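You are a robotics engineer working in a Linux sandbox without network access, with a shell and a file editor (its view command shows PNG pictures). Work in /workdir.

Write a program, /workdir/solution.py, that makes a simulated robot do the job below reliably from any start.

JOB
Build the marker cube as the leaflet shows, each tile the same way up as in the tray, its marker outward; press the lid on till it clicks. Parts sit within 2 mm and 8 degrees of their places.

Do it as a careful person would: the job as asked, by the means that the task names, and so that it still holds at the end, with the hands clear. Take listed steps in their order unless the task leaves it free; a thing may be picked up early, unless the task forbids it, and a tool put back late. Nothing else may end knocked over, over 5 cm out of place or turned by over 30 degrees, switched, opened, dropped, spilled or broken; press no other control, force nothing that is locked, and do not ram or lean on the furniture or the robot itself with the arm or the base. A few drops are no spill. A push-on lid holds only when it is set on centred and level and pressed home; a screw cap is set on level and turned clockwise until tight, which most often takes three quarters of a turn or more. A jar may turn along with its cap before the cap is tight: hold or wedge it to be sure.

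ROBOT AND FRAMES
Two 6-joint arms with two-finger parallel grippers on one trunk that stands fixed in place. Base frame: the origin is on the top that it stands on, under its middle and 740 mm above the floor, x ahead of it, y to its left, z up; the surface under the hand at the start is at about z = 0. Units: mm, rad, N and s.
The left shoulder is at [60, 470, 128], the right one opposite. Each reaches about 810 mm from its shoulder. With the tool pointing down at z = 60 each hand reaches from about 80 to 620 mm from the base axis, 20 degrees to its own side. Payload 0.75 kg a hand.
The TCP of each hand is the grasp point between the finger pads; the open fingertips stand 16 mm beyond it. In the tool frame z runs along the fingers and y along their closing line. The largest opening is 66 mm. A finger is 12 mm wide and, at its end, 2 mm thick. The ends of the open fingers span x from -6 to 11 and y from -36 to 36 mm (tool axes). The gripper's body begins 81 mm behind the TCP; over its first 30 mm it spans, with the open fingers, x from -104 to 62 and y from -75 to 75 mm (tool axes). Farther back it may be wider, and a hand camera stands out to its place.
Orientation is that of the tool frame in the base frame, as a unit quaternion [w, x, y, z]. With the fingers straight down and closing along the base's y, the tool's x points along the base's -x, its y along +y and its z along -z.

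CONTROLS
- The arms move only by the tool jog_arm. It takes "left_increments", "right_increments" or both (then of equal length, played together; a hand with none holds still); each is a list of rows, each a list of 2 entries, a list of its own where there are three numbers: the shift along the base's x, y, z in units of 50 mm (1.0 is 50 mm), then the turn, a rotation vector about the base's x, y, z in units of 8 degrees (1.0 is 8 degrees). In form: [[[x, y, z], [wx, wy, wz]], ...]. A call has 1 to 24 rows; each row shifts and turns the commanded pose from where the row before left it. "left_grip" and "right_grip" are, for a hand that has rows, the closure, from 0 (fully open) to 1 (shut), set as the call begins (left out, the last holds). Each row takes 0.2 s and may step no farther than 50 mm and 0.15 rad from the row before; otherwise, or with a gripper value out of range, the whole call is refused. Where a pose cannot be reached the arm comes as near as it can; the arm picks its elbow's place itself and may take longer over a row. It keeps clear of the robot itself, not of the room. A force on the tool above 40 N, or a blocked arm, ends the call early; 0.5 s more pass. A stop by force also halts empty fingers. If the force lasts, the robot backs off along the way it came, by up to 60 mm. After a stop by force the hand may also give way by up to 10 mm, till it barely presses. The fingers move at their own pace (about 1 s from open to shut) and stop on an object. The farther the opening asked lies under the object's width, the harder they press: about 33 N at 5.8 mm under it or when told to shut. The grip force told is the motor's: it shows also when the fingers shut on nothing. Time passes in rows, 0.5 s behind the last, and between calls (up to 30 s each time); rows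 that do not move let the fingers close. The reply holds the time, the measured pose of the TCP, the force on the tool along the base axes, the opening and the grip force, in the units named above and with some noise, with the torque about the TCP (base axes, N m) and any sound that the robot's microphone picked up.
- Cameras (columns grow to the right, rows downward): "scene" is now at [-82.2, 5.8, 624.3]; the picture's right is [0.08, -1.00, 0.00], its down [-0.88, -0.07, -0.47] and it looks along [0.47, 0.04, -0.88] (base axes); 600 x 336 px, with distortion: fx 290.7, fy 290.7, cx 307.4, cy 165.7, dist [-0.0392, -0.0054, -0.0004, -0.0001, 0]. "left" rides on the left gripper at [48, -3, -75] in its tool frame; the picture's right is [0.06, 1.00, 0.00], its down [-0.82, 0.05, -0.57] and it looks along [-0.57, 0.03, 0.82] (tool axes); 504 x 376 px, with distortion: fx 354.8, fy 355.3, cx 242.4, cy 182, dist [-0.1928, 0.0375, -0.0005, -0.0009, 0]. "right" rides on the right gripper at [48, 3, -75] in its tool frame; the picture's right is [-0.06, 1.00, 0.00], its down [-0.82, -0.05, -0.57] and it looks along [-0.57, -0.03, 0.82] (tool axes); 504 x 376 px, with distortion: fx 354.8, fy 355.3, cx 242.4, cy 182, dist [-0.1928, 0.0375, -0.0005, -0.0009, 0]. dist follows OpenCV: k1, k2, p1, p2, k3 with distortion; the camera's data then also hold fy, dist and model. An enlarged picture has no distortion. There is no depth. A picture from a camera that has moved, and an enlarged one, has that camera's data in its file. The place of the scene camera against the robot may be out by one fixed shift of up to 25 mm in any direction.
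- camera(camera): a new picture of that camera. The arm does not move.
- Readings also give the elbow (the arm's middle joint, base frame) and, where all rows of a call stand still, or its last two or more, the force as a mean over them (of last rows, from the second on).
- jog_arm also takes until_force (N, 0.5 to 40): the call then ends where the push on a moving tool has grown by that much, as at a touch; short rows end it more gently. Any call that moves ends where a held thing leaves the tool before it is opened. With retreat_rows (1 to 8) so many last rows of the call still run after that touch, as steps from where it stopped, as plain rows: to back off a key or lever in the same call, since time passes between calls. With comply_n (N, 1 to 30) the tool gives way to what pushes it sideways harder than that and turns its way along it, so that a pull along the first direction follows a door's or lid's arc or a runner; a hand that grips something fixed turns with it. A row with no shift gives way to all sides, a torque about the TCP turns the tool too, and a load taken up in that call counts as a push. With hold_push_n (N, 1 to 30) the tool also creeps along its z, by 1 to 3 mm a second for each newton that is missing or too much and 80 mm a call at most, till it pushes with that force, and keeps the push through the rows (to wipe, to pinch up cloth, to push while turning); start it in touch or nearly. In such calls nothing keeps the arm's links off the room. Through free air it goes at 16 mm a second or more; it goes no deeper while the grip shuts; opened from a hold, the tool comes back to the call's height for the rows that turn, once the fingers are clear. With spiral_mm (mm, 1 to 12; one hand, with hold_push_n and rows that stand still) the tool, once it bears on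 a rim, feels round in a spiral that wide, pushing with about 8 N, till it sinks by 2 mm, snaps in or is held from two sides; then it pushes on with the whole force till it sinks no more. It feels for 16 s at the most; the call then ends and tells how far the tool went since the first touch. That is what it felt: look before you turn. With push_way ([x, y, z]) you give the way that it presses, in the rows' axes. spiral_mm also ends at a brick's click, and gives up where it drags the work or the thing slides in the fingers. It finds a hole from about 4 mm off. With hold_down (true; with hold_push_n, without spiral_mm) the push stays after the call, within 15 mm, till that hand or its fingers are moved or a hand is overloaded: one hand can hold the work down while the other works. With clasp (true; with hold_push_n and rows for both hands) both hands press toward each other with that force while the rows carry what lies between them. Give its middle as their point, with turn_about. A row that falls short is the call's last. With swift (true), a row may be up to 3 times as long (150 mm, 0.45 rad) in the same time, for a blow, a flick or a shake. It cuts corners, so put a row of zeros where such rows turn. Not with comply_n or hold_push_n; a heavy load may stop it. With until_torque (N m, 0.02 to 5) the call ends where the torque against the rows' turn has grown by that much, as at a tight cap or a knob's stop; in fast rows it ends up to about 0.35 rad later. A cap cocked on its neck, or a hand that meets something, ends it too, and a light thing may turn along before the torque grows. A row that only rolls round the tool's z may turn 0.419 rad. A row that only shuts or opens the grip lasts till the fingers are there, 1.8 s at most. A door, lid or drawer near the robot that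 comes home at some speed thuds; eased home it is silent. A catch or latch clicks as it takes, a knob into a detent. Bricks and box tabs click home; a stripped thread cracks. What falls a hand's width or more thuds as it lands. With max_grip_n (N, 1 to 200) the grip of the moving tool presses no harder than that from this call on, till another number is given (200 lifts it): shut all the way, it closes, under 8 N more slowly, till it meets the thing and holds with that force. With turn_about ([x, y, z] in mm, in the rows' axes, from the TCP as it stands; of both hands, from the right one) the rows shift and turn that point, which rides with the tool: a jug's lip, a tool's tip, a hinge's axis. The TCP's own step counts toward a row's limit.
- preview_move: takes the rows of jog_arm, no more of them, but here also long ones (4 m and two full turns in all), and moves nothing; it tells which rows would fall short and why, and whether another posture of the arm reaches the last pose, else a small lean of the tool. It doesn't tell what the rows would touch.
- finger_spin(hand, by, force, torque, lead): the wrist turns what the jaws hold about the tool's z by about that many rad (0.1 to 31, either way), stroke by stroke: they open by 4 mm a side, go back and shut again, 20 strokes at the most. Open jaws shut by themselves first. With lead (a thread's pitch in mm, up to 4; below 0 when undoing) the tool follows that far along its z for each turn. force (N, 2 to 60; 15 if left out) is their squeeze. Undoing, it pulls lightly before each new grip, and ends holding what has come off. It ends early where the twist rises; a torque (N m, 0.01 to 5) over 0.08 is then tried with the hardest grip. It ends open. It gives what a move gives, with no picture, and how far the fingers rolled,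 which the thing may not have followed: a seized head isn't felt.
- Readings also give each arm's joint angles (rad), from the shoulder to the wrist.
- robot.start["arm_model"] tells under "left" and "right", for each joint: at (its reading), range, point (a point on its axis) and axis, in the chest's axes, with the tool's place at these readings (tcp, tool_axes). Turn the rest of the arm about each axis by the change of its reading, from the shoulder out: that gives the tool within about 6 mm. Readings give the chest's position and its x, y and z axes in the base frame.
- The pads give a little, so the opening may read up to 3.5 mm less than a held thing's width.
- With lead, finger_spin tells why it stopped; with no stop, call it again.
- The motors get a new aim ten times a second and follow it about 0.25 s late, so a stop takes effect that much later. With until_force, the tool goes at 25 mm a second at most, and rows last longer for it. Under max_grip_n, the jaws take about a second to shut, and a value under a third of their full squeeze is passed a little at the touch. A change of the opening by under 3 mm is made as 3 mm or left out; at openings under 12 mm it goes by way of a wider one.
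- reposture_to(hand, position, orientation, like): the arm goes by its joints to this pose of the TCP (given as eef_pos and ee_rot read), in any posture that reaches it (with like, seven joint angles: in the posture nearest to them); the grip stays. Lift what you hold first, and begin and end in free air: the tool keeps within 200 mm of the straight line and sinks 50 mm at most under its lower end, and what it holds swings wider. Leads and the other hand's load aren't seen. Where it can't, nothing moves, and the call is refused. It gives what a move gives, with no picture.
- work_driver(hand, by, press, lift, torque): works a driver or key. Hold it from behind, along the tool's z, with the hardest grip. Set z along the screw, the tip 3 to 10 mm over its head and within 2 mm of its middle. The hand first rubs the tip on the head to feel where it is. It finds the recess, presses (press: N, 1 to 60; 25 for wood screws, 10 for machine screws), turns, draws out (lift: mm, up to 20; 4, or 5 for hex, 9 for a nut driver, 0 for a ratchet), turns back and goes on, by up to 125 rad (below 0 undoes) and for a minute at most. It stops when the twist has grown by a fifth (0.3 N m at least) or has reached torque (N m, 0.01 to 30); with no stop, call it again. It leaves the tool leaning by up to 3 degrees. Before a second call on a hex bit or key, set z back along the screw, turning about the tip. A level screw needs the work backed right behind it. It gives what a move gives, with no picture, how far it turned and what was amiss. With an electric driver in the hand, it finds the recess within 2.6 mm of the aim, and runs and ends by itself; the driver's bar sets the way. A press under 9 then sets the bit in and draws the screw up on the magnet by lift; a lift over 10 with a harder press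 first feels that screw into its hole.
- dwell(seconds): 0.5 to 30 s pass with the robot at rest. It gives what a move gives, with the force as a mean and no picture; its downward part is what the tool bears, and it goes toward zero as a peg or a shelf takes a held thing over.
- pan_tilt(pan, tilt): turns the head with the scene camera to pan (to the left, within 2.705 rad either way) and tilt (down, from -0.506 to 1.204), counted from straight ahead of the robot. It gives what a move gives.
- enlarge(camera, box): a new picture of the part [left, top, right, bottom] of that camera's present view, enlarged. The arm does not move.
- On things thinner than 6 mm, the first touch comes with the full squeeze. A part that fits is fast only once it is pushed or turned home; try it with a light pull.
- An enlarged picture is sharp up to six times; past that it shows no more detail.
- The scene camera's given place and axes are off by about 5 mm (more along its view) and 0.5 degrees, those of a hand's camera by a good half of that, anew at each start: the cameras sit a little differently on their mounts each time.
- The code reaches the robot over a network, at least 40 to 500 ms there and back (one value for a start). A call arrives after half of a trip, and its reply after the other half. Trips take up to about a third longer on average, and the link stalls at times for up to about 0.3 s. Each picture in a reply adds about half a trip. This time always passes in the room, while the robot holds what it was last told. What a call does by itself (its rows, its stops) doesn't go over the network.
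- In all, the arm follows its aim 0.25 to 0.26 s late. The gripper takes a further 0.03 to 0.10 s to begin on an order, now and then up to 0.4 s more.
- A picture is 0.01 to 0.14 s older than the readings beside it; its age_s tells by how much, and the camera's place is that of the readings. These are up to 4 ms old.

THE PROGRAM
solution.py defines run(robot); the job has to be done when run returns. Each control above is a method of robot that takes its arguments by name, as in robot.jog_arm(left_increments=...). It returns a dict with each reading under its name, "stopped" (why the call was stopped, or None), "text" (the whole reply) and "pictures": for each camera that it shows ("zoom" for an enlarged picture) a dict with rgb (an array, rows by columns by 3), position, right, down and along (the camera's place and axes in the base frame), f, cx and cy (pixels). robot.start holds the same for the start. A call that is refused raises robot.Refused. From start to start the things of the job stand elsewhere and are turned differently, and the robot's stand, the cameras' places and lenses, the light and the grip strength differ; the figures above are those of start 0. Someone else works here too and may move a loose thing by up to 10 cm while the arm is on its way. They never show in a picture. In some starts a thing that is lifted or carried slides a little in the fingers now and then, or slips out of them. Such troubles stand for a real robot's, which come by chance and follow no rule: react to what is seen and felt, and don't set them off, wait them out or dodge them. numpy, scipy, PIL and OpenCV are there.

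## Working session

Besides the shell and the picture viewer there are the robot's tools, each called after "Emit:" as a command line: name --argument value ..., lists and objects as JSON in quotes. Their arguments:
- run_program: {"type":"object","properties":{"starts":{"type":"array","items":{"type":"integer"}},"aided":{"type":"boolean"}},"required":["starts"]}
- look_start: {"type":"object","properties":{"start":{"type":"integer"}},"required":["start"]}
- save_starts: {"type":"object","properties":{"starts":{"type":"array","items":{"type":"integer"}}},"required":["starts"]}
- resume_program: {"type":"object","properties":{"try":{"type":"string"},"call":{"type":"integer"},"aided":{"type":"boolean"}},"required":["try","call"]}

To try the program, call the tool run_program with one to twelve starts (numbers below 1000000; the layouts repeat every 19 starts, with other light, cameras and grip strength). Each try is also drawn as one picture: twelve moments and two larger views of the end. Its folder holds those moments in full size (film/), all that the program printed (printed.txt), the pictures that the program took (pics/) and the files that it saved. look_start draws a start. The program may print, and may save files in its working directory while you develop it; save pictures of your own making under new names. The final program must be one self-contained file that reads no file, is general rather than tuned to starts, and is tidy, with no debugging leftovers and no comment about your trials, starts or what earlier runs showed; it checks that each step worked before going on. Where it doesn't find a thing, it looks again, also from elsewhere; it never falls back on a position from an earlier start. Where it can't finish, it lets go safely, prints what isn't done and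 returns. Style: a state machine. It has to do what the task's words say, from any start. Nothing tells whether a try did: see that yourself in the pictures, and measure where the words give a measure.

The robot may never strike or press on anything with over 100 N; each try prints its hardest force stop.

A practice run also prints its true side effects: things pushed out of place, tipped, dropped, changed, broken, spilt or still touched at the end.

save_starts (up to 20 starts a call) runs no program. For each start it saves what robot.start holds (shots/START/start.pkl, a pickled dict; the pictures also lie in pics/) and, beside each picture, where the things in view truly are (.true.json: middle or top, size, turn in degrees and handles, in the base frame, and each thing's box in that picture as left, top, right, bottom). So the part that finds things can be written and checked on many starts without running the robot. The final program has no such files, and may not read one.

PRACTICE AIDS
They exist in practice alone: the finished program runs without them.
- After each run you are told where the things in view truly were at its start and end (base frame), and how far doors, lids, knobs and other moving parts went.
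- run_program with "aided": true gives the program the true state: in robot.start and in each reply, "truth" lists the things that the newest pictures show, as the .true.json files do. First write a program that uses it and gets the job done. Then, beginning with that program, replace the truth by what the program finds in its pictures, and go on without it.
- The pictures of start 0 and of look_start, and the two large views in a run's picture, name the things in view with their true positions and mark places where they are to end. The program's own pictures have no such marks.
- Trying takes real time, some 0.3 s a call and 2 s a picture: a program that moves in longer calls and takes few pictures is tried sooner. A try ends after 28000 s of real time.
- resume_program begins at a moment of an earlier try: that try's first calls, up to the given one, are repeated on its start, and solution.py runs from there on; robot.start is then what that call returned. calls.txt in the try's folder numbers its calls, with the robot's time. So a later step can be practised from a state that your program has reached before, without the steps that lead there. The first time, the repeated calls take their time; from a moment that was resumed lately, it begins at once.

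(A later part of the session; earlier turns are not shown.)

```bash
cd /workdir; cat src/00_head.py src/10_geom.py src/30_arm.py
```

```text
"""Builds the marker cube: three rings onto the pin, four tiles into the frame, the lid on top.

Lengths are in mm and poses are 4x4 matrices in the base frame, as the arm's motors read it.
The motors misjudge where a hand truly is, so every grasp and every fit is aimed with that hand's
own camera, which sees the fingers, the held part and the frame in one picture.
"""
import enum
import functools
import itertools

import cv2
import numpy as np
from scipy.spatial import ConvexHull
from scipy.spatial.transform import Rotation


# ---------------------------------------------------------------------------------------------
# Poses
# ---------------------------------------------------------------------------------------------

def pose(R=None, p=(0, 0, 0)):
    T = np.eye(4)
    T[:3, 3] = p
    if R is not None:
        T[:3, :3] = R
    return T


def shift(x=0, y=0, z=0):
    return pose(None, (x, y, z))


def rotation(vector):
    return cv2.Rodrigues(np.array(vector, float))[0]


def rotation_vector(R):
    return Rotation.from_matrix(R[:3, :3]).as_rotvec()


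def turn(axis, degrees):
    return pose(rotation(np.radians(degrees) * np.eye(3)["xyz".index(axis)]))


def about(point, T):
    """The motion T, carried out about a point instead of the origin."""
    return shift(*point) @ T @ shift(*-np.asarray(point, float))


def inverse(T):
    return pose(T[:3, :3].T, -T[:3, :3].T @ T[:3, 3])


def apply(T, points):
    return np.asarray(points, float) @ T[:3, :3].T + T[:3, 3]


def unit(v):
    return v / np.maximum(np.linalg.norm(v, axis=-1, keepdims=True), 1e-9)


def nearest_rotation(columns):
    u, _, v = np.linalg.svd(np.array(columns, float).T)
    return u @ v


def angle_between(a, b):
    return np.degrees(np.arccos(np.clip(unit(np.asarray(a, float)) @ unit(np.asarray(b, float)), -1, 1)))


def swing(a, b):
    """The smallest rotation that takes direction a to direction b."""
    return pose(rotation(unit(np.cross(a, b)) * np.radians(angle_between(a, b))))


def yaw_of(T):
    return np.degrees(np.arctan2(T[1, 0], T[0, 0]))


UP = np.array([0.0, 0.0, 1.0])
DOWN = pose(np.diag([-1.0, 1.0, -1.0]))


# ---------------------------------------------------------------------------------------------
# Arms
# ---------------------------------------------------------------------------------------------

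JOINTS = [0, 1, 3, 4, 5, 6]
FULL_OPENING = 66.0


class Setback(Exception):
    """A step did not work out; the text says how."""


class Link:
    """The line to the robot. It keeps the newest readings and notes a click."""

    def __init__(self, robot):
        self.robot = robot
        self.readings = robot.start
        self.clicked = False

    def call(self, control, **arguments):
        reply = getattr(self.robot, control)(**arguments)
        if "left_eef_pos" in reply:
            self.readings = reply
        self.clicked |= any(sound in str(reply.get("heard")) for sound in ("snap", "click"))
        return reply


class Chain:
    """The kinematics of one arm."""

    def __init__(self, model, chest):
        self.zero = np.array(model["at"])[JOINTS]
        self.limits = np.array(model["range"])[JOINTS]
        self.points = np.array(model["point"])[JOINTS] + chest
        self.axes = unit(np.array(model["axis"])[JOINTS])
        self.tool = pose(nearest_rotation(model["tool_axes"]), np.array(model["tcp"]) + chest)

    def forward(self, q, point=(0, 0, 0)):
        """The tool's pose, and the Jacobian of a point on the tool."""
        R, p = np.eye(3), np.zeros(3)
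        axes, pivots = np.empty((6, 3)), np.empty((6, 3))
        for i in range(6):
            axes[i], pivots[i] = R @ self.axes[i], R @ self.points[i] + p
            R = R @ rotation(self.axes[i] * (q[i] - self.zero[i]))
            p = pivots[i] - R @ self.points[i]
        T = pose(R, p) @ self.tool
        return T, np.hstack([np.cross(axes, apply(T, point) - pivots), axes]).T

    def solve(self, goal, seed):
        """The joint angles near the seed that reach the goal, or None."""
        q = np.array(seed, float)
        for _ in range(40):
            T, jacobian = self.forward(q)
            error = np.r_[goal[:3, 3] - T[:3, 3], rotation_vector(goal @ inverse(T))]
            step = np.linalg.lstsq(jacobian, error, rcond=None)[0]
            q += step * min(1.0, 0.4 / max(abs(step).max(), 1e-9))
            if abs(step).max() < 1e-5:
                return q
        return None

    def posture(self, goal):
        """The elbow-up joint angles for a pose, or None where a joint would pass its limit."""
        offset = goal[:2, 3] - self.points[0, :2]
        start = self.tool[:2, 3] - self.points[0, :2]
        swivel = np.arctan2(start[0] * offset[1] - start[1] * offset[0], start @ offset)
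        seed = np.array([self.zero[0] + swivel * self.axes[0, 2], 0.2, 1.7, 0.0, 1.3, 0.0])
        T = self.forward(seed)[0]
        seed[5] = np.sign(self.forward(seed)[1][3:, 5] @ T[:3, 2]) * rotation_vector(
            inverse(T) @ swing(goal[:3, 2], T[:3, 2]) @ goal)[2]
        q = self.solve(goal, seed)
        if q is None:
            return None
        q[5] = (q[5] + np.pi) % (2 * np.pi) - np.pi
        return q if self.slack(q) > 0.03 else None

    def slack(self, q):
        return min((q - self.limits[:, 0]).min(), (self.limits[:, 1] - q).min())

    def reach(self, T):
        return np.linalg.norm(T[:2, 3] - self.points[0, :2])

    def lead(self, q, heading):
        """How far beyond q the joints are commanded: for their sag, and for their friction the way they head."""
        reach = self.reach(self.forward(q)[0])
        sag = np.array([0, -3.2 - 0.042 * reach, -5.5, 0, 0, 0])
        friction = np.array([2.4, 8.9 + 0.023 * reach, 6.7, 2.2, 3.5, 2.3])
        return (sag + friction * heading) / 1000


class Arm:
    """Moves one arm. Its joints stick and sag, so each is commanded somewhat beyond its goal."""

    def __init__(self, link, side):
        self.link, self.side = link, side
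        self.chain = Chain(link.readings["arm_model"][side], np.array(link.readings["chest position"]))
        self.heading = np.zeros(6)
        self.misreading = np.zeros(6)
        self.rebase()

    def read(self, name):
        return self.link.readings[f"{self.side}_{name}"]

    @property
    def read_pose(self):
        w, x, y, z = self.read("ee_rot")
        return pose(Rotation.from_quat([x, y, z, w]).as_matrix(), self.read("eef_pos"))

    @property
    def joints(self):
        """Taken from the tool's pose, which reads more finely than the joints do."""
        coarse = np.array(self.read("joint angles"))[JOINTS]
        fine = self.chain.solve(self.read_pose, coarse)
        return (coarse if fine is None else fine) + self.misreading

    @property
    def tool(self):
        return self.chain.forward(self.joints)[0]

    @property
    def opening(self):
        return self.read("gripper_width")

    @property
    def trim(self):
        """By how much the joints trail their commands beyond what is usual."""
        return self.command - self.joints - self.chain.lead(self.joints, self.heading)

    @property
    def blocked(self):
        return self.trim[1] > 0.02

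    def rebase(self):
        self.command = self.joints
        self.commanded_pose = self.read_pose

    def align(self, T, truly):
        """Corrects the wrist's readings so that a thing seen at T is turned as it truly is. Returns its new pose."""
        before, jacobian = self.chain.forward(self.joints)
        step = np.linalg.solve(jacobian[3:, 3:], rotation_vector(truly @ inverse(T)))
        self.misreading[3:] += step
        self.command[3:] += step
        return self.tool @ inverse(before) @ T

    def rows(self, commands):
        """The jog rows that lead through these joint commands, and the pose they end at."""
        rows, last = [], self.commanded_pose
        for command in commands:
            T = self.chain.forward(command - self.misreading)[0]
            parts = int(max(np.linalg.norm(row_between(last, T), axis=1) / [0.98, 1.06])) + 1
            rows += [row_between(last, T, parts)] * parts
            last = T
        return rows, last

    def send(self, commands, rest=0, **options):
        """Plays joint commands."""
        rows, self.commanded_pose = self.rows(commands)
        self.command = commands[-1].copy()
        rows += [[[0, 0, 0], [0, 0, 0]]] * rest
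        for first in range(0, len(rows), 24):
            reply = self.link.call("jog_arm", **{f"{self.side}_increments": rows[first:first + 24]}, **options)
            if reply["stopped"] or any("out of reach" in key for key in reply):
                self.rebase()
                raise Setback(reply["stopped"] or "a pose was out of reach")

    def line(self, start, goal, pace):
        """Joint angles along a straight, eased move; the wrist turns the way that its limits allow."""
        end = self.chain.posture(goal)
        if end is None:
            return None
        origin, jacobian = self.chain.forward(start)
        spin = sum((end - start)[i] * np.sign(jacobian[5, i]) for i in (0, 5))
        tip = rotation_vector(pose(rotation(-spin * UP)) @ goal @ inverse(origin))
        move = goal[:3, 3] - origin[:3, 3]
        length = max(np.linalg.norm(move) / pace, (abs(spin) + np.linalg.norm(tip)) / 0.135)
        count = int(length) + 1 + 2 * (length > 1.5)
        speeds = np.minimum(np.minimum(np.arange(count), np.arange(count)[::-1]) * 0.35 + 0.3, 1)
        path = [start]
        for t in np.cumsum(speeds) / speeds.sum():
            R = rotation(t * spin * UP) @ rotation(t * tip) @ origin[:3, :3]
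            q = self.chain.solve(pose(R, origin[:3, 3] + t * move), path[-1])
            if q is None or self.chain.slack(q) < min(0.02, self.chain.slack(start) - 0.01):
                return None
            path.append(q)
        return path[1:]

    def legs(self, goals, pace):
        """One line of joint angles for each goal, or None."""
        legs = [[self.joints]]
        for goal in goals:
            legs.append(self.line(legs[-1][-1], goal, pace))
            if legs[-1] is None:
                return None
        return legs[1:]

    def can_travel(self, *goals):
        """Asks the robot whether the arm would stay clear of its body on the way through the goals."""
        legs = self.legs(goals, 60)
        if legs is None:
            return False
        rows, last = [], self.commanded_pose
        for leg in legs:
            for q in leg[::-1][::8][::-1]:
                T = self.chain.forward(q - self.misreading)[0]
                rows.append(row_between(last, T))
                last = T
        return "fall short" not in self.link.call("preview_move", **{f"{self.side}_increments": rows[:24]})["text"]

    def travel(self, *goals, pace=35.0, onward=False, **options):
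        """Goes through the goals in straight lines. Onward, it keeps the trim that the joints have now."""
        legs = self.legs(goals, pace)
        if legs is None:
            raise Setback("a pose was beyond the joints' limits")
        commands, last, trim = [], self.joints, self.trim * onward
        for q in itertools.chain(*legs):
            self.heading = np.where(abs(q - last) > 0.001, np.sign(q - last), self.heading)
            commands.append(q + self.chain.lead(q, self.heading) + trim)
            last = q
        self.send(commands, rest=1, **options)

    def synchronise(self, goal):
        """Makes the commanded pose a known one, by naming it outright."""
        x, y, z, w = Rotation.from_matrix(goal[:3, :3]).as_quat()
        self.link.call("reposture_to", hand=self.side, position=list(goal[:3, 3]), orientation=[w, x, y, z],
                       like=list(self.read("joint angles")))
        self.commanded_pose, self.command = goal, self.chain.solve(goal, self.joints) + self.misreading

    def nudge(self, step, rows=1):
        """Turns some joints by small angles; the others are eased back from the edge of their play."""
        trim, self.heading = self.trim, np.where(step, np.sign(step), 0.4 * self.heading)
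        start = self.joints + self.chain.lead(self.joints, self.heading) + trim
        self.send(np.linspace(start + step / rows, start + step, rows), rest=1)

    def settle(self, goal, point, across=1.0, gap=0.0, degrees=1.5, tries=6):
        """Trims the pose until a stroke of the shoulder alone, by about the gap, takes a point to its goal."""
        tolerance = np.array([across, across, max(1.2, gap - 1.5), *np.radians([degrees, degrees, degrees / 2])])
        for _ in range(tries):
            tool, jacobian = self.chain.forward(self.joints, point)
            shear = np.eye(6)
            shear[:2, 2] = -jacobian[:2, 1] / jacobian[2, 1]
            miss = shear @ np.r_[apply(goal, point) - apply(tool, point), rotation_vector(goal @ inverse(tool))]
            miss = (miss + gap * np.eye(6)[2]) / tolerance
            level, square = np.linalg.norm(miss[3:5]) < 1, abs(miss[5]) < 1
            if np.linalg.norm(miss[:2]) < 1 and abs(miss[2]) < 1 and level and square or self.blocked:
                return
            joints = [0, 1, 2] + [3, 4] * (not level) + [5] * (not square or not level)
            self.nudge(0.8 * fewest_joints(shear @ jacobian / tolerance[:, None], miss, joints))

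    def stroke(self, goal, point):
        """Lowers a point to its goal's height by the shoulder alone, which adds no scatter sideways."""
        tool, jacobian = self.chain.forward(self.joints, point)
        self.nudge(np.eye(6)[1] * (apply(goal, point) - apply(tool, point))[2] / jacobian[2, 1], rows=3)

    def push(self, forces):
        """Presses along the fingers with one force after the other, till there is a click; then backs off."""
        above = shift(z=20) @ self.read_pose
        for force in forces:
            rows = {f"{self.side}_increments": [[[0, 0, 0], [0, 0, 0]]] * 8}
            if self.link.call("jog_arm", **rows, hold_push_n=force)["stopped"] or self.link.clicked:
                break
        self.link.call("jog_arm", **{f"{self.side}_increments": [[[0, 0, 0.3], [0, 0, 0]]] * 3})
        self.synchronise(above)

    def grip(self, opening, **options):
        self.send([self.command], **self.closure(opening), **options)

    def closure(self, opening):
        return {f"{self.side}_grip": float(np.clip(1 - opening / FULL_OPENING, 0, 1))}


def row_between(start, end, parts=1):
    move, twist = end[:3, 3] - start[:3, 3], rotation_vector(end @ inverse(start))
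    return [list(move / parts / 50), list(np.degrees(twist) / parts / 8)]


def fewest_joints(jacobian, error, joints):
    """A joint step that removes a scaled error; every joint that moves adds scatter, so few do."""
    best, best_cost = None, np.inf
    for count in range(1, len(joints) + 1):
        for chosen in map(list, itertools.combinations(joints, count)):
            step = np.zeros(6)
            step[chosen] = np.linalg.lstsq(jacobian[:, chosen], error, rcond=None)[0]
            cost = np.sum((error - jacobian @ step) ** 2) + 0.25 * count
            if cost < best_cost:
                best, best_cost = step, cost
    return best


class Hand(Arm):
    """An arm with its camera."""

    def __init__(self, link, side):
        super().__init__(link, side)
        self.lens = link.readings["pictures"][side]
        self.mount = inverse(self.read_pose) @ View(self.lens).pose
        self.offset = None    # from where the head sees a thing to where this hand finds it

    def own(self, T):
        """Where this hand finds a thing that the head sees at T."""
        return T if self.offset is None else shift(*self.offset) @ T

    def calibrate(self, picture):
        """Finds how the camera truly sits on the hand, from where it sees the open fingers."""
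        view, fingers = View(picture, self.mount), Fingers(self.opening)
        sight = unit(fingers.centre - view.eye)
        guesses = search(view, fingers, [shift(*sight * depth) for depth in np.arange(-12, 13, 1.5)], 11)
        seen, quality = max((fit(view, fingers, T, (3, 0.1), 1.0) for T in guesses[:5]), key=lambda item: item[1])
        if quality > 0.78:
            self.mount = inverse(seen) @ self.mount
        return quality > 0.78

    def look(self, points=None):
        """A new picture, enlarged round the points if there are any."""
        tool = self.tool
        if points is None:
            picture = self.link.call("camera", camera=self.side)["pictures"][self.side]
        else:
            wide = View(self.lens, tool @ self.mount)
            box = box_round(wide.project(points), wide.size, 22, 0.3)
            picture = self.link.call("enlarge", camera=self.side, box=box)["pictures"]["zoom"]
        return View(picture, tool @ self.mount, [(Fingers(self.opening), tool)])

    def table(self, view, things):
        """The pixels of a picture that show the table beside some things."""
        pixels = np.mgrid[:view.size[0]:4, :view.size[1]:4].T
        free = view.sees(view.at_height(pixels.reshape(-1, 2), 0)).reshape(pixels.shape[:2])
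        return (cv2.resize(free.astype(np.uint8), view.size) > 0) & uncovered(view, things)


class Head:
    """The scene camera."""

    def __init__(self, link):
        self.link, self.aim, self.wide = link, None, None

    def turn_to(self, pan, tilt):
        if self.aim != (pan, tilt):
            self.link.call("pan_tilt", pan=pan, tilt=tilt)
            self.aim, self.wide = (pan, tilt), View(self.link.call("camera", camera="scene")["pictures"]["scene"])

    def look(self, points):
        box = box_round(self.wide.project(points), self.wide.size, 6, 0.17)
        return View(self.link.call("enlarge", camera="scene", box=box)["pictures"]["zoom"])

    def table(self, view, things):
        """The pixels of a picture that show the table beside some things."""
        return ~beyond_mat(view) & uncovered(view, things)

    def look_round(self):
        """Pictures of the table to the left, to the right and farther ahead."""
        for pan, x, y in ((0.6, 150, 280), (-0.6, 150, -280), (0, 330, 0)):
            self.turn_to(pan, 1.1)
            yield self, self.look(box_corners((x - 200, y - 220, 0), (x + 200, y + 220, 1)))


def box_round(pixels, size, margin, least):
    """A box of the picture's own shape round some pixels, inside the picture."""
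    low, high = pixels.min(axis=0) - margin, pixels.max(axis=0) + margin
    extent = size * np.clip(((high - low) / size).max(), least, 0.95)
    corner = np.clip((low + high - extent) / 2, 0, size - extent)
    return [int(v) for v in (*corner, *(corner + extent))]
```

```bash
cd /workdir; cat src/35_parts.py; cat src/20_shapes.py
```

```text
# ---------------------------------------------------------------------------------------------
# The parts. A place is a part's pose in the frame, whose -y side is the front of the cube.
# A grasp is the tool's pose in the part.
# ---------------------------------------------------------------------------------------------

FRAME = Frame()
MAT = Colour(175, 28, 0.17)
HOLDER = Block(box_corners((-23, -5, 0), (23, 5, 7)))
ROBOT_FEET = [box_corners((-150, -50, 0), (45, 50, 1)), box_corners((-100, 350, 0), (190, 600, 60)),
              box_corners((-100, -600, 0), (190, -350, 60))]
LID_MARKER = np.array([[0, 1, 1, 1, 0],    # seen from above, with the front at the bottom
                       [1, 0, 0, 0, 1],
                       [0, 0, 1, 0, 1],
                       [1, 1, 0, 1, 1],
                       [0, 1, 0, 0, 0]], bool)


def fingertips_at(point, yaw=0, pitch=0):
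    """The tool's pose with its fingertips at a point, from above or pitched about the closing line."""
    return shift(*point) @ turn("z", yaw) @ turn("y", pitch) @ DOWN @ shift(*-Fingers.TIP)


def tool_yaw(tool):
    """The yaw of a tool, told from its closing line, whatever its pitch."""
    return yaw_of(tool @ turn("z", 90)) - 90


class Part:
    """What the parts share. Entry is the height of a part's origin where it first meets the frame."""
    CLICKS = False

    def __init__(self, name, colour, shape, place):
        self.name, self.colour, self.shape, self.place = name, colour, shape, place

    def places(self, grasp):
        return [self.place]

    def outline(self, T):
        """The corners that span what can be seen of the part where it rests."""
        return self.shape.corners

    def covers(self, T):
        return []

    def top(self):
        """Points on the part's top that have its colour."""
        return self.shape.corners[self.shape.corners[:, 2] > 0] * [0.86, 0.86, 1]

    def shows_colour(self, view, points, blockers=()):
        points = points[view.sees(points, blockers)]
        return self.colour.matches(view.colours(points)).mean() if len(points) else 0.0


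class RingPart(Part):
    WIDTH, SQUEEZE, ENTRY, PLAY = 26, 18, Frame.PIN_TOP, 0.7
    LEAD_IN, MOST_TILT = 3.8, 25
    PRESS_OPENING, PUSHES = 14, (6,)

    def __init__(self, name, colour, colour_key, height, level):
        super().__init__(name, colour, Ring(height, colour_key), shift(z=level))

    def attitudes(self):
        return [shift(z=2)]

    def grasps(self):
        return [(fingertips_at((0, 0, 2.5), yaw), 0) for yaw in range(0, 360, 15)]

    def places(self, grasp):
        """The fingers have to pass between the posts."""
        return [self.place @ turn("z", yaw - tool_yaw(grasp)) for yaw in (0, 90, 180, 270)]

    def identify(self, view, T):
        return T

    def release_height(self, grasp):
        return max(26, self.place[2, 3] + 2)


class TilePart(Part):
    WIDTH, SQUEEZE, ENTRY, PLAY = 39, 25, Frame.HEIGHT, 0.5
    LEAD_IN, MOST_TILT = 2.5, 12
    PRESS_OPENING, PUSHES = 14, (6,)

    def __init__(self, name, colour, colour_key, side):
        shape = Plate((-19.5, -2, 0), (19.5, 2, 44), 1.2, colour_key, shift(0, -2.28, 22.5) @ turn("x", 90), 2.96, 2.6)
        super().__init__(name, colour, shape, turn("z", 90 * side) @ shift(0, -Frame.SLOT, Frame.BASE))

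    def attitudes(self):
        return [shift(z=4) @ turn("z", yaw) for yaw in range(0, 360, 10)]

    def outline(self, T):
        return box_corners((-19.5, -2, 7 * T[2, 2]), (19.5, 2, 44))

    def covers(self, T):
        return [(HOLDER, T)] if T[2, 2] > 0.9 else []

    def grasps(self):
        """By the side edges, best with the camera before the marker."""
        return [(fingertips_at((0, 0, 27), 90), 0), (fingertips_at((0, 0, 27), -90), 3)]

    def top(self):
        return np.linspace((-14, 0, 44), (14, 0, 44), 9)

    def identify(self, view, T):
        """Accepts the pose if the side that it turns to the camera is plain or marked as it should be."""
        marked = apply(inverse(T), view.eye)[1] < 0
        middle = self.shape.cells() * [0.8, 1 if marked else -1, 1]
        return T if (self.shows_colour(view, apply(T, middle)) < 0.6) == marked else None

    def release_height(self, grasp):
        return max(self.place[2, 3], Frame.HEIGHT + 2 - apply(grasp, gripper_skin(self.WIDTH))[:, 2].min())


class LidPart(Part):
    WIDTH, SQUEEZE, ENTRY, PLAY = 56, 25, Frame.HEIGHT + 7.5, 0.5
    LEAD_IN, MOST_TILT = 2.5, 6
    PRESS_OPENING, PUSHES, CLICKS = 0, (13, 17, 22, 29), True

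    def __init__(self, name, colour, colour_key):
        shape = Plate((-28, -28, 0), (28, 28, 6), 1.2, colour_key, shift(z=6.2), 4.34, 3.9)
        super().__init__(name, colour, shape, shift(z=Frame.HEIGHT))

    def attitudes(self):
        return [shift(z=10) @ turn("z", yaw) for yaw in range(0, 90, 6)]

    def grasps(self):
        """Off the middle, so that the camera looks past the lid onto the frame."""
        return [(turn("z", yaw) @ fingertips_at((-13, 0, z)), cost)
                for yaw in (0, 90, 180, 270) for z, cost in ((-2, 0), (1.5, 1))]

    def identify(self, view, T):
        for yaw in (0, 90, 180, 270):
            cells = read_marker(view, self.shape, T @ turn("z", yaw))
            if cells is not None and np.count_nonzero(cells != LID_MARKER) <= 2:
                return T @ turn("z", yaw)
        return None

    def release_height(self, grasp):
        return self.place[2, 3]


def cube_of(parts):
    return Cube(FRAME, [(part.shape, part.place) for part in parts])


def leaflet_steps():
    """The parts in the leaflet's order, each with its colour and its step in RGB against the surroundings."""
    return [RingPart("brass ballast", Colour(39, 12, 0.5), (1, 0.5, -1.5), height=14, level=6),
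            RingPart("rubber damper", Colour(10, 10, 0.5), (1, -1, 0), height=9, level=20),
            RingPart("motion sensor", Colour(268, 26, 0.25), (0.3, -1, 0.7), height=10, level=29),
            TilePart("red tile", Colour(4, 12, 0.5), (1, -1, 0), side=0),
            TilePart("green tile", Colour(125, 27, 0.3), (-0.5, 1, -0.7), side=1),
            TilePart("yellow tile", Colour(44, 11, 0.5), (0.5, 0.5, -1), side=2),
            TilePart("orange tile", Colour(22, 9, 0.5), (1, -0.3, -0.7), side=3),
            LidPart("lid", Colour(221, 15, 0.4), (-1, -0.3, 1.3))]


# ---------------------------------------------------------------------------------------------
# Finding things
# ---------------------------------------------------------------------------------------------

def beyond_mat(view):
    """The pixels above the mat's first appearance in their column: the leaflet and the raised arms."""
    mat = MAT.matches(view.rgb).astype(np.uint8)
    return np.cumsum(cv2.morphologyEx(mat, cv2.MORPH_OPEN, np.ones((5, 3), np.uint8)), axis=0) == 0


def find_leaflet(view):
    """The leaflet as an obstacle that leans away from the robot."""
    sheets = patches(beyond_mat(view) & (view.rgb.min(axis=2) > 0.7 * np.median(view.rgb.max(axis=2))), 500)
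    if not sheets:
        return []
    foot = view.at_height(max(sheets, key=cv2.contourArea)[:, 0], 0)
    return [(Block(np.vstack([foot, foot + [170, 0, 260]])), np.eye(4))]


def covered_by(view, points, margin=0):
    """The pixels within the points' outline, grown by a margin of pixels."""
    outline = cv2.convexHull(view.project(points).clip(-5000, 5000).astype(np.int32))
    mask = cv2.fillConvexPoly(np.zeros(view.rgb.shape[:2], np.uint8), outline, 1)
    return cv2.polylines(mask, [outline], True, 1, 2 * int(margin) + 1) > 0


def uncovered(view, things):
    """The pixels outside the robot's feet and some things, which are (shape, pose) pairs."""
    outlines = ROBOT_FEET + [apply(T, shape.corners) for shape, T in things]
    return ~np.any([covered_by(view, corners) for corners in outlines], axis=0)


def dark_spots(view, area, count):
    """Where the picture is darkest over about the frame's size, as points at half its height."""
    shade = view.rgb.max(axis=2).astype(np.float32)
    darkness = np.clip(1.5 - 2 * shade / np.median(shade), 0, 1) * area
    size = 56 * view.scale(view.at_height(view.size / 2, 25))
    darkness = cv2.GaussianBlur(darkness, (0, 0), 0.3 * size)
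    spots = []
    while len(spots) < count and darkness.max() > 0.1:
        pixel = cv2.minMaxLoc(darkness)[3]
        spots.append(view.at_height(pixel, 25))
        cv2.circle(darkness, pixel, int(0.8 * size), 0, -1)
    return spots


def on_table(view, T, point, height):
    """The pose moved along the line of sight, till a point of it is at a height."""
    point = apply(T, point)
    return shift(*view.at_height(view.project(point), height) - point) @ T


def best_frame(view, cube, guesses, reach, blockers=()):
    """The frame's pose and quality, from several guesses."""
    fits = []
    for T in search(view, cube, guesses, reach, blockers)[:3]:
        fits.append(track(view, cube, T, 8, 4, blockers))
        if fits[-1][1] > 0.6:
            break
    return max(fits, key=lambda item: item[1])


def sightings(view, part, attitudes, area=True):
    """Poses that explain the patches of a part's colour, as (score, pose), the best first."""
    mask = part.colour.matches(view.rgb) & area
    found = []
    for patch in patches(mask, 60 * view.scale(view.at_height(view.size / 2, 0)) ** 2):
        inside = cv2.fillConvexPoly(np.zeros(mask.shape, np.uint8), patch.astype(np.int32), 1) > 0
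        purity = part.colour.matches(view.rgb[inside & mask], strictness=2).mean()
        for attitude in attitudes:
            T, overlap = lay_on_patch(view, part.outline(attitude), attitude, patch)
            found.append((overlap + 0.15 * (purity - 1), T))
    return sorted(found, key=lambda item: -item[0])


def recognise(view, part, attitudes, near, within):
    """The pose of a part that rests near a point, or None."""
    best, best_quality = None, 0.55
    close = [(score, T) for score, T in sightings(view, part, attitudes)
             if score > 0.45 and np.linalg.norm((apply(T, part.shape.centre) - near)[:2]) < within]
    for score, guess in close[:5]:
        T, quality = track(view, part.shape, guess, 8, 6, part.covers(guess))
        T = part.identify(view, T)
        if T is not None and quality * score ** 0.25 > best_quality:
            best, best_quality = T, quality * score ** 0.25
    return best


def sharp_edges(view, part, T):
    """How near each pixel is to sharp edges (0 to 1), but for those of a part at T."""
    scale = view.scale(T[:3, 3])
    shade = np.log(view.rgb.astype(np.float32) + 20)
    fine, coarse = (cv2.GaussianBlur(shade, (0, 0), k * max(0.7, 0.35 * scale)) for k in (1, 2))
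    own = covered_by(view, apply(T, part.shape.corners), 2.5 * scale)
    return cv2.GaussianBlur(np.clip(abs(fine - coarse).max(axis=2) / 0.04 - 0.5, 0, 1) * ~own, (0, 0), 3.5 * scale)


def clutter(view, edges, tool, part):
    """How much lies where the open fingers will come down, from 0 to 1."""
    reach = np.linspace(part.WIDTH / 2 + 2, finger_gap(part) / 2 + 4, 5)
    points = apply(tool, list(itertools.product((-3, 1, 6, 10), np.r_[reach, -reach], (10, 16))))
    pixels = view.project(points[view.sees(points)]).astype(int)
    return edges[pixels[:, 1], pixels[:, 0]].max() if len(pixels) > 40 else 0.3


def finger_gap(part):
    return min(part.WIDTH + 14, FULL_OPENING)


# ---------------------------------------------------------------------------------------------
# Shapes. Each gives the edges that can be seen from an eye, and convex solids that hide others.
# An edge sample is a row: point, tangent, outward direction, colour step (zeros if unknown).
# ---------------------------------------------------------------------------------------------

BRIGHT = np.ones(3) / np.sqrt(3)
NO_STEP = np.zeros(3)


def box_corners(low, high):
    return np.array(list(itertools.product(*zip(low, high))), float)


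def solid(corners):
    return np.unique(ConvexHull(corners).equations.round(5), axis=0)


def hidden(points, eye, solids, margin):
    """Which points lie in or behind one of the solids, grown by the margin."""
    result = np.zeros(len(points), bool)
    for planes in solids:
        height = points @ planes[:, :3].T + planes[:, 3] - margin
        rate = (eye - points) @ planes[:, :3].T
        crossing = -height / np.where(abs(rate) < 1e-9, 1e-9, rate)
        enter = np.where(rate <= -1e-9, crossing, 0).max(axis=1)
        leave = np.where(rate > -1e-9, crossing, 1).min(axis=1)
        result |= np.maximum(enter, 0) < np.minimum(leave, 1)
    return result


def samples(points, tangent, outward=NO_STEP, step=NO_STEP):
    return np.hstack([np.broadcast_to(part, np.shape(points)) for part in (points, tangent, outward, step)])


def segment(a, b, spacing, outward=NO_STEP, step=NO_STEP):
    a, b = np.array(a, float), np.array(b, float)
    count = max(1, round(np.linalg.norm(b - a) / spacing))
    return samples(a + ((np.arange(count) + 0.5) / count)[:, None] * (b - a), unit(b - a), outward, step)


def moved(rows, T):
    return np.hstack([apply(T, rows[:, :3]), rows[:, 3:6] @ T[:3, :3].T, rows[:, 6:9] @ T[:3, :3].T, rows[:, 9:]])


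def rounded_edges(rows, radius, colour_key, eye):
    """Edges between two faces, whose normals stand in a row's last six columns."""
    first, second = rows[:, 6:9], rows[:, 9:]
    core = rows[:, :3] - radius * (first + second)
    a, b = (((eye - core) * normal).sum(axis=1, keepdims=True) for normal in (first, second))
    outward = unit(abs(b) * first + abs(a) * second)
    outline = samples(core + radius * outward, rows[:, 3:6], outward, colour_key)[(a * b < 0)[:, 0]]
    crease = samples(core + radius * unit(first + second), rows[:, 3:6])[((a > 0) & (b > 0))[:, 0]]
    return outline, crease


class Ring:
    """A ring with its origin at the middle of its underside."""
    RADIUS, BORE = 13.0, 3.4

    def __init__(self, height, colour_key):
        self.height, self.key = height, unit(np.array(colour_key, float))
        self.centre = np.array([0, 0, height / 2])
        angles = np.arange(48) * np.pi / 24
        radial = np.c_[np.cos(angles), np.sin(angles), np.zeros(48)]
        tangent = np.cross(UP, radial)
        self.rims = np.vstack([samples(radial * self.RADIUS + z * UP, tangent, radial, side * UP)
                               for z, side in ((0, -1), (height, 1))])
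        self.bores = [samples(radial[::3] * self.BORE + z * UP, tangent[::3]) for z in (0.7, height - 0.7)]
        self.corners = self.rims[::2, :3]
        self.solids = [solid(self.corners)]

    def edges(self, eye):
        rows = list(rounded_edges(self.rims, 0.4, self.key, eye))
        facing = unit(eye - self.centre)[2]
        if abs(facing) > 0.35:
            rows.append(self.bores[int(facing > 0)])
        distance = np.hypot(*eye[:2])
        if distance > 2 * self.RADIUS:
            for sign in (-1, 1):
                angle = np.arctan2(eye[1], eye[0]) + sign * np.arccos(self.RADIUS / distance)
                radial = np.array([np.cos(angle), np.sin(angle), 0])
                foot = radial * self.RADIUS
                rows.append(segment(foot + UP, foot + (self.height - 1) * UP, 2, radial, self.key))
        return np.vstack(rows)


class Plate:
    """A rounded slab with a marker of 9 by 9 cells; face is the marker's pose (x right, y up, z out)."""

    def __init__(self, low, high, rounding, colour_key, face, cell, border):
        self.rounding, self.key = rounding, unit(np.array(colour_key, float))
        self.face, self.cell = face, cell
        self.corners = box_corners(low, high)
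        self.centre = self.corners.mean(axis=0)
        self.solids = [solid(self.corners)]
        rims = []
        for a, b in itertools.combinations(self.corners, 2):
            if np.count_nonzero(a != b) == 1:
                normals = [np.sign(a - self.centre) * axis for axis in np.eye(3)[a == b]]
                rims.append(segment(a + unit(b - a) * rounding, b - unit(b - a) * rounding, 1.6, *normals))
        self.rims = np.vstack(rims)
        self.marker = np.vstack([
            moved(segment((-half + 1, half, 0), (half - 1, half, 0), 2.0, (0, 1, 0), step), face @ turn("z", angle))
            for half, step in ((3.5 * cell + border, BRIGHT), (3.5 * cell, -BRIGHT)) for angle in (0, 90, 180, 270)])

    def faces(self, eye):
        return unit(apply(inverse(self.face), eye))[2] > 0.12

    def edges(self, eye):
        outline = rounded_edges(self.rims, self.rounding, self.key, eye)[0]
        return np.vstack([outline, self.marker]) if self.faces(eye) else outline

    def cells(self):
        """The middles of the marker's cells, row by row from the top."""
        row, column = np.divmod(np.arange(81), 9)
        return apply(self.face, np.c_[column - 4, 4 - row, np.zeros(81)] * self.cell)


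class Frame:
    """The cube's frame: a base, a pin and four slotted posts. Its origin is the middle of its foot."""
    HALF, HEIGHT, BASE, PIN_TOP, SLOT = 28.0, 50.0, 6.0, 41.5, 24.2

    def __init__(self):
        half, top, lip, root, inner, outer = self.HALF, self.HEIGHT, 17.1, 20.15, 21.65, 26.35
        section = [(half, half), (lip, half), (lip, outer), (root, outer), (root, inner), (lip, inner),
                   (lip, lip), (inner, lip), (inner, root), (outer, root), (outer, lip), (half, lip)]
        quarter = np.vstack(
            [segment((*section[i - 1], top), (*section[i], top), 1.6) for i in range(12)]
            + [segment((*section[i], self.BASE + 2), (*section[i], top - 2), 5) for i in (0, 1, 2, 5, 6, 7, 10, 11)]
            + [segment((-x, half, z), (x, half, z), 3) for x, z in ((26, 0.7), (16, self.BASE))])
        blocks = [((root, root), (half, half)), ((lip, outer), (half, half)),
                  ((outer, lip), (half, half)), ((lip, lip), (inner, inner))]
        turns = [turn("z", 90 * k) for k in range(4)]
        self.rows = np.vstack([moved(quarter, T) for T in turns])
        self.solids = [solid(apply(T, box_corners((*low, 0), (*high, top)))) for T in turns for low, high in blocks]
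        self.solids += [solid(box_corners((-half, -half, 0), (half, half, self.BASE))),
                        solid(box_corners((-3, -3, 0), (3, 3, self.PIN_TOP)))]
        self.corners = box_corners((-half, -half, 0), (half, half, top))
        self.centre = self.corners.mean(axis=0)

    def edges(self, eye):
        return self.rows[~hidden(self.rows[:, :3], eye, self.solids, -0.03)]


class Cube:
    """The frame with the parts that are in it so far, given as (shape, place) pairs."""

    def __init__(self, frame, contents):
        self.frame, self.contents = frame, contents
        self.corners, self.centre = frame.corners, frame.centre
        self.filling = [solid(apply(place, shape.corners)) for shape, place in contents]
        self.solids = frame.solids + self.filling

    def edges(self, eye):
        """The parts have some play, so their edges are sampled more thinly than the frame's."""
        rows = self.frame.edges(eye)
        rows = rows[~hidden(rows[:, :3], eye, self.filling, 0.1)]
        for (shape, place), own in zip(self.contents, self.filling):
            more = moved(shape.edges(apply(inverse(place), eye))[::2], place)
            others = [planes for planes in self.solids if planes is not own]
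            rows = np.vstack([rows, more[~hidden(more[:, :3], eye, others, 0.7)]])
        return rows


class Fingers:
    """Both fingers at some opening, in the tool frame."""
    TIP = np.array([3.55, 0.0, 16.4])    # midway between the ends of the fingers

    def __init__(self, opening):
        self.centre = self.TIP
        near, far, outer = (8.63, -0.07, 16.4), (-1.5, -0.07, 16.4), (8.63, 1.0, 16.4)
        lines = [(near, far, 1.2, (0, -1, 0)), (far, (-14.1, 3.39, -18.6), 2.0, (0, -1, 0)),
                 (outer, (14.86, 13.25, -13.6), 2.0, (1, 0, 0))]
        blade = np.array([near, far, outer, (-1.5, 1.0, 16.4), *box_corners((-23.5, 6, -45), (21.5, 26, -45))])
        knuckle = box_corners((-24, 1, -66), (24, 75, -36))
        rows, self.solids = [], []
        for side in (-1, 1):
            T = shift(y=side * opening / 2) @ pose(np.diag([1, side, 1]))
            rows += [moved(segment(*line, -BRIGHT)[1:], T) for line in lines]
            self.solids += [solid(apply(T, blade)), solid(apply(T, knuckle))]
        self.rows = np.vstack(rows)

    def edges(self, eye):
        return self.rows


class Block:
    """A convex thing that is only in the way."""

    def __init__(self, corners):
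        self.corners, self.solids = corners, [solid(corners)]


@functools.cache
def gripper_skin(opening):
    """Points on the fingers and on the gripper's body, in the tool frame."""
    tip = np.array(list(itertools.product((-1.5, 3.5, 8.6), (0, 1.5), [16.4])))
    root = np.array(list(itertools.product((-23.5, -1, 21.5), (6, 26), [-45])))
    blade = np.vstack(np.linspace(tip, root, 11)) + [0, opening / 2, 0]
    rail = itertools.product((-30, 0, 30), np.linspace(-75, 75, 11), (-62, -111))
    bracket = itertools.product(np.linspace(-104, 62, 12), (-30, 0, 30), (-81, -111))
    camera = itertools.product((35, 50, 66), (-22, 0, 22), [-68])
    return np.vstack([blade, blade * [1, -1, 1], *rail, *bracket, *camera])


def clearance(points, obstacles):
    """How far the points stay outside the obstacles, which are (shape, pose) pairs."""
    return min((apply(inverse(T), points) @ planes[:, :3].T + planes[:, 3]).max(axis=1).min()
               for shape, T in obstacles for planes in shape.solids)
```

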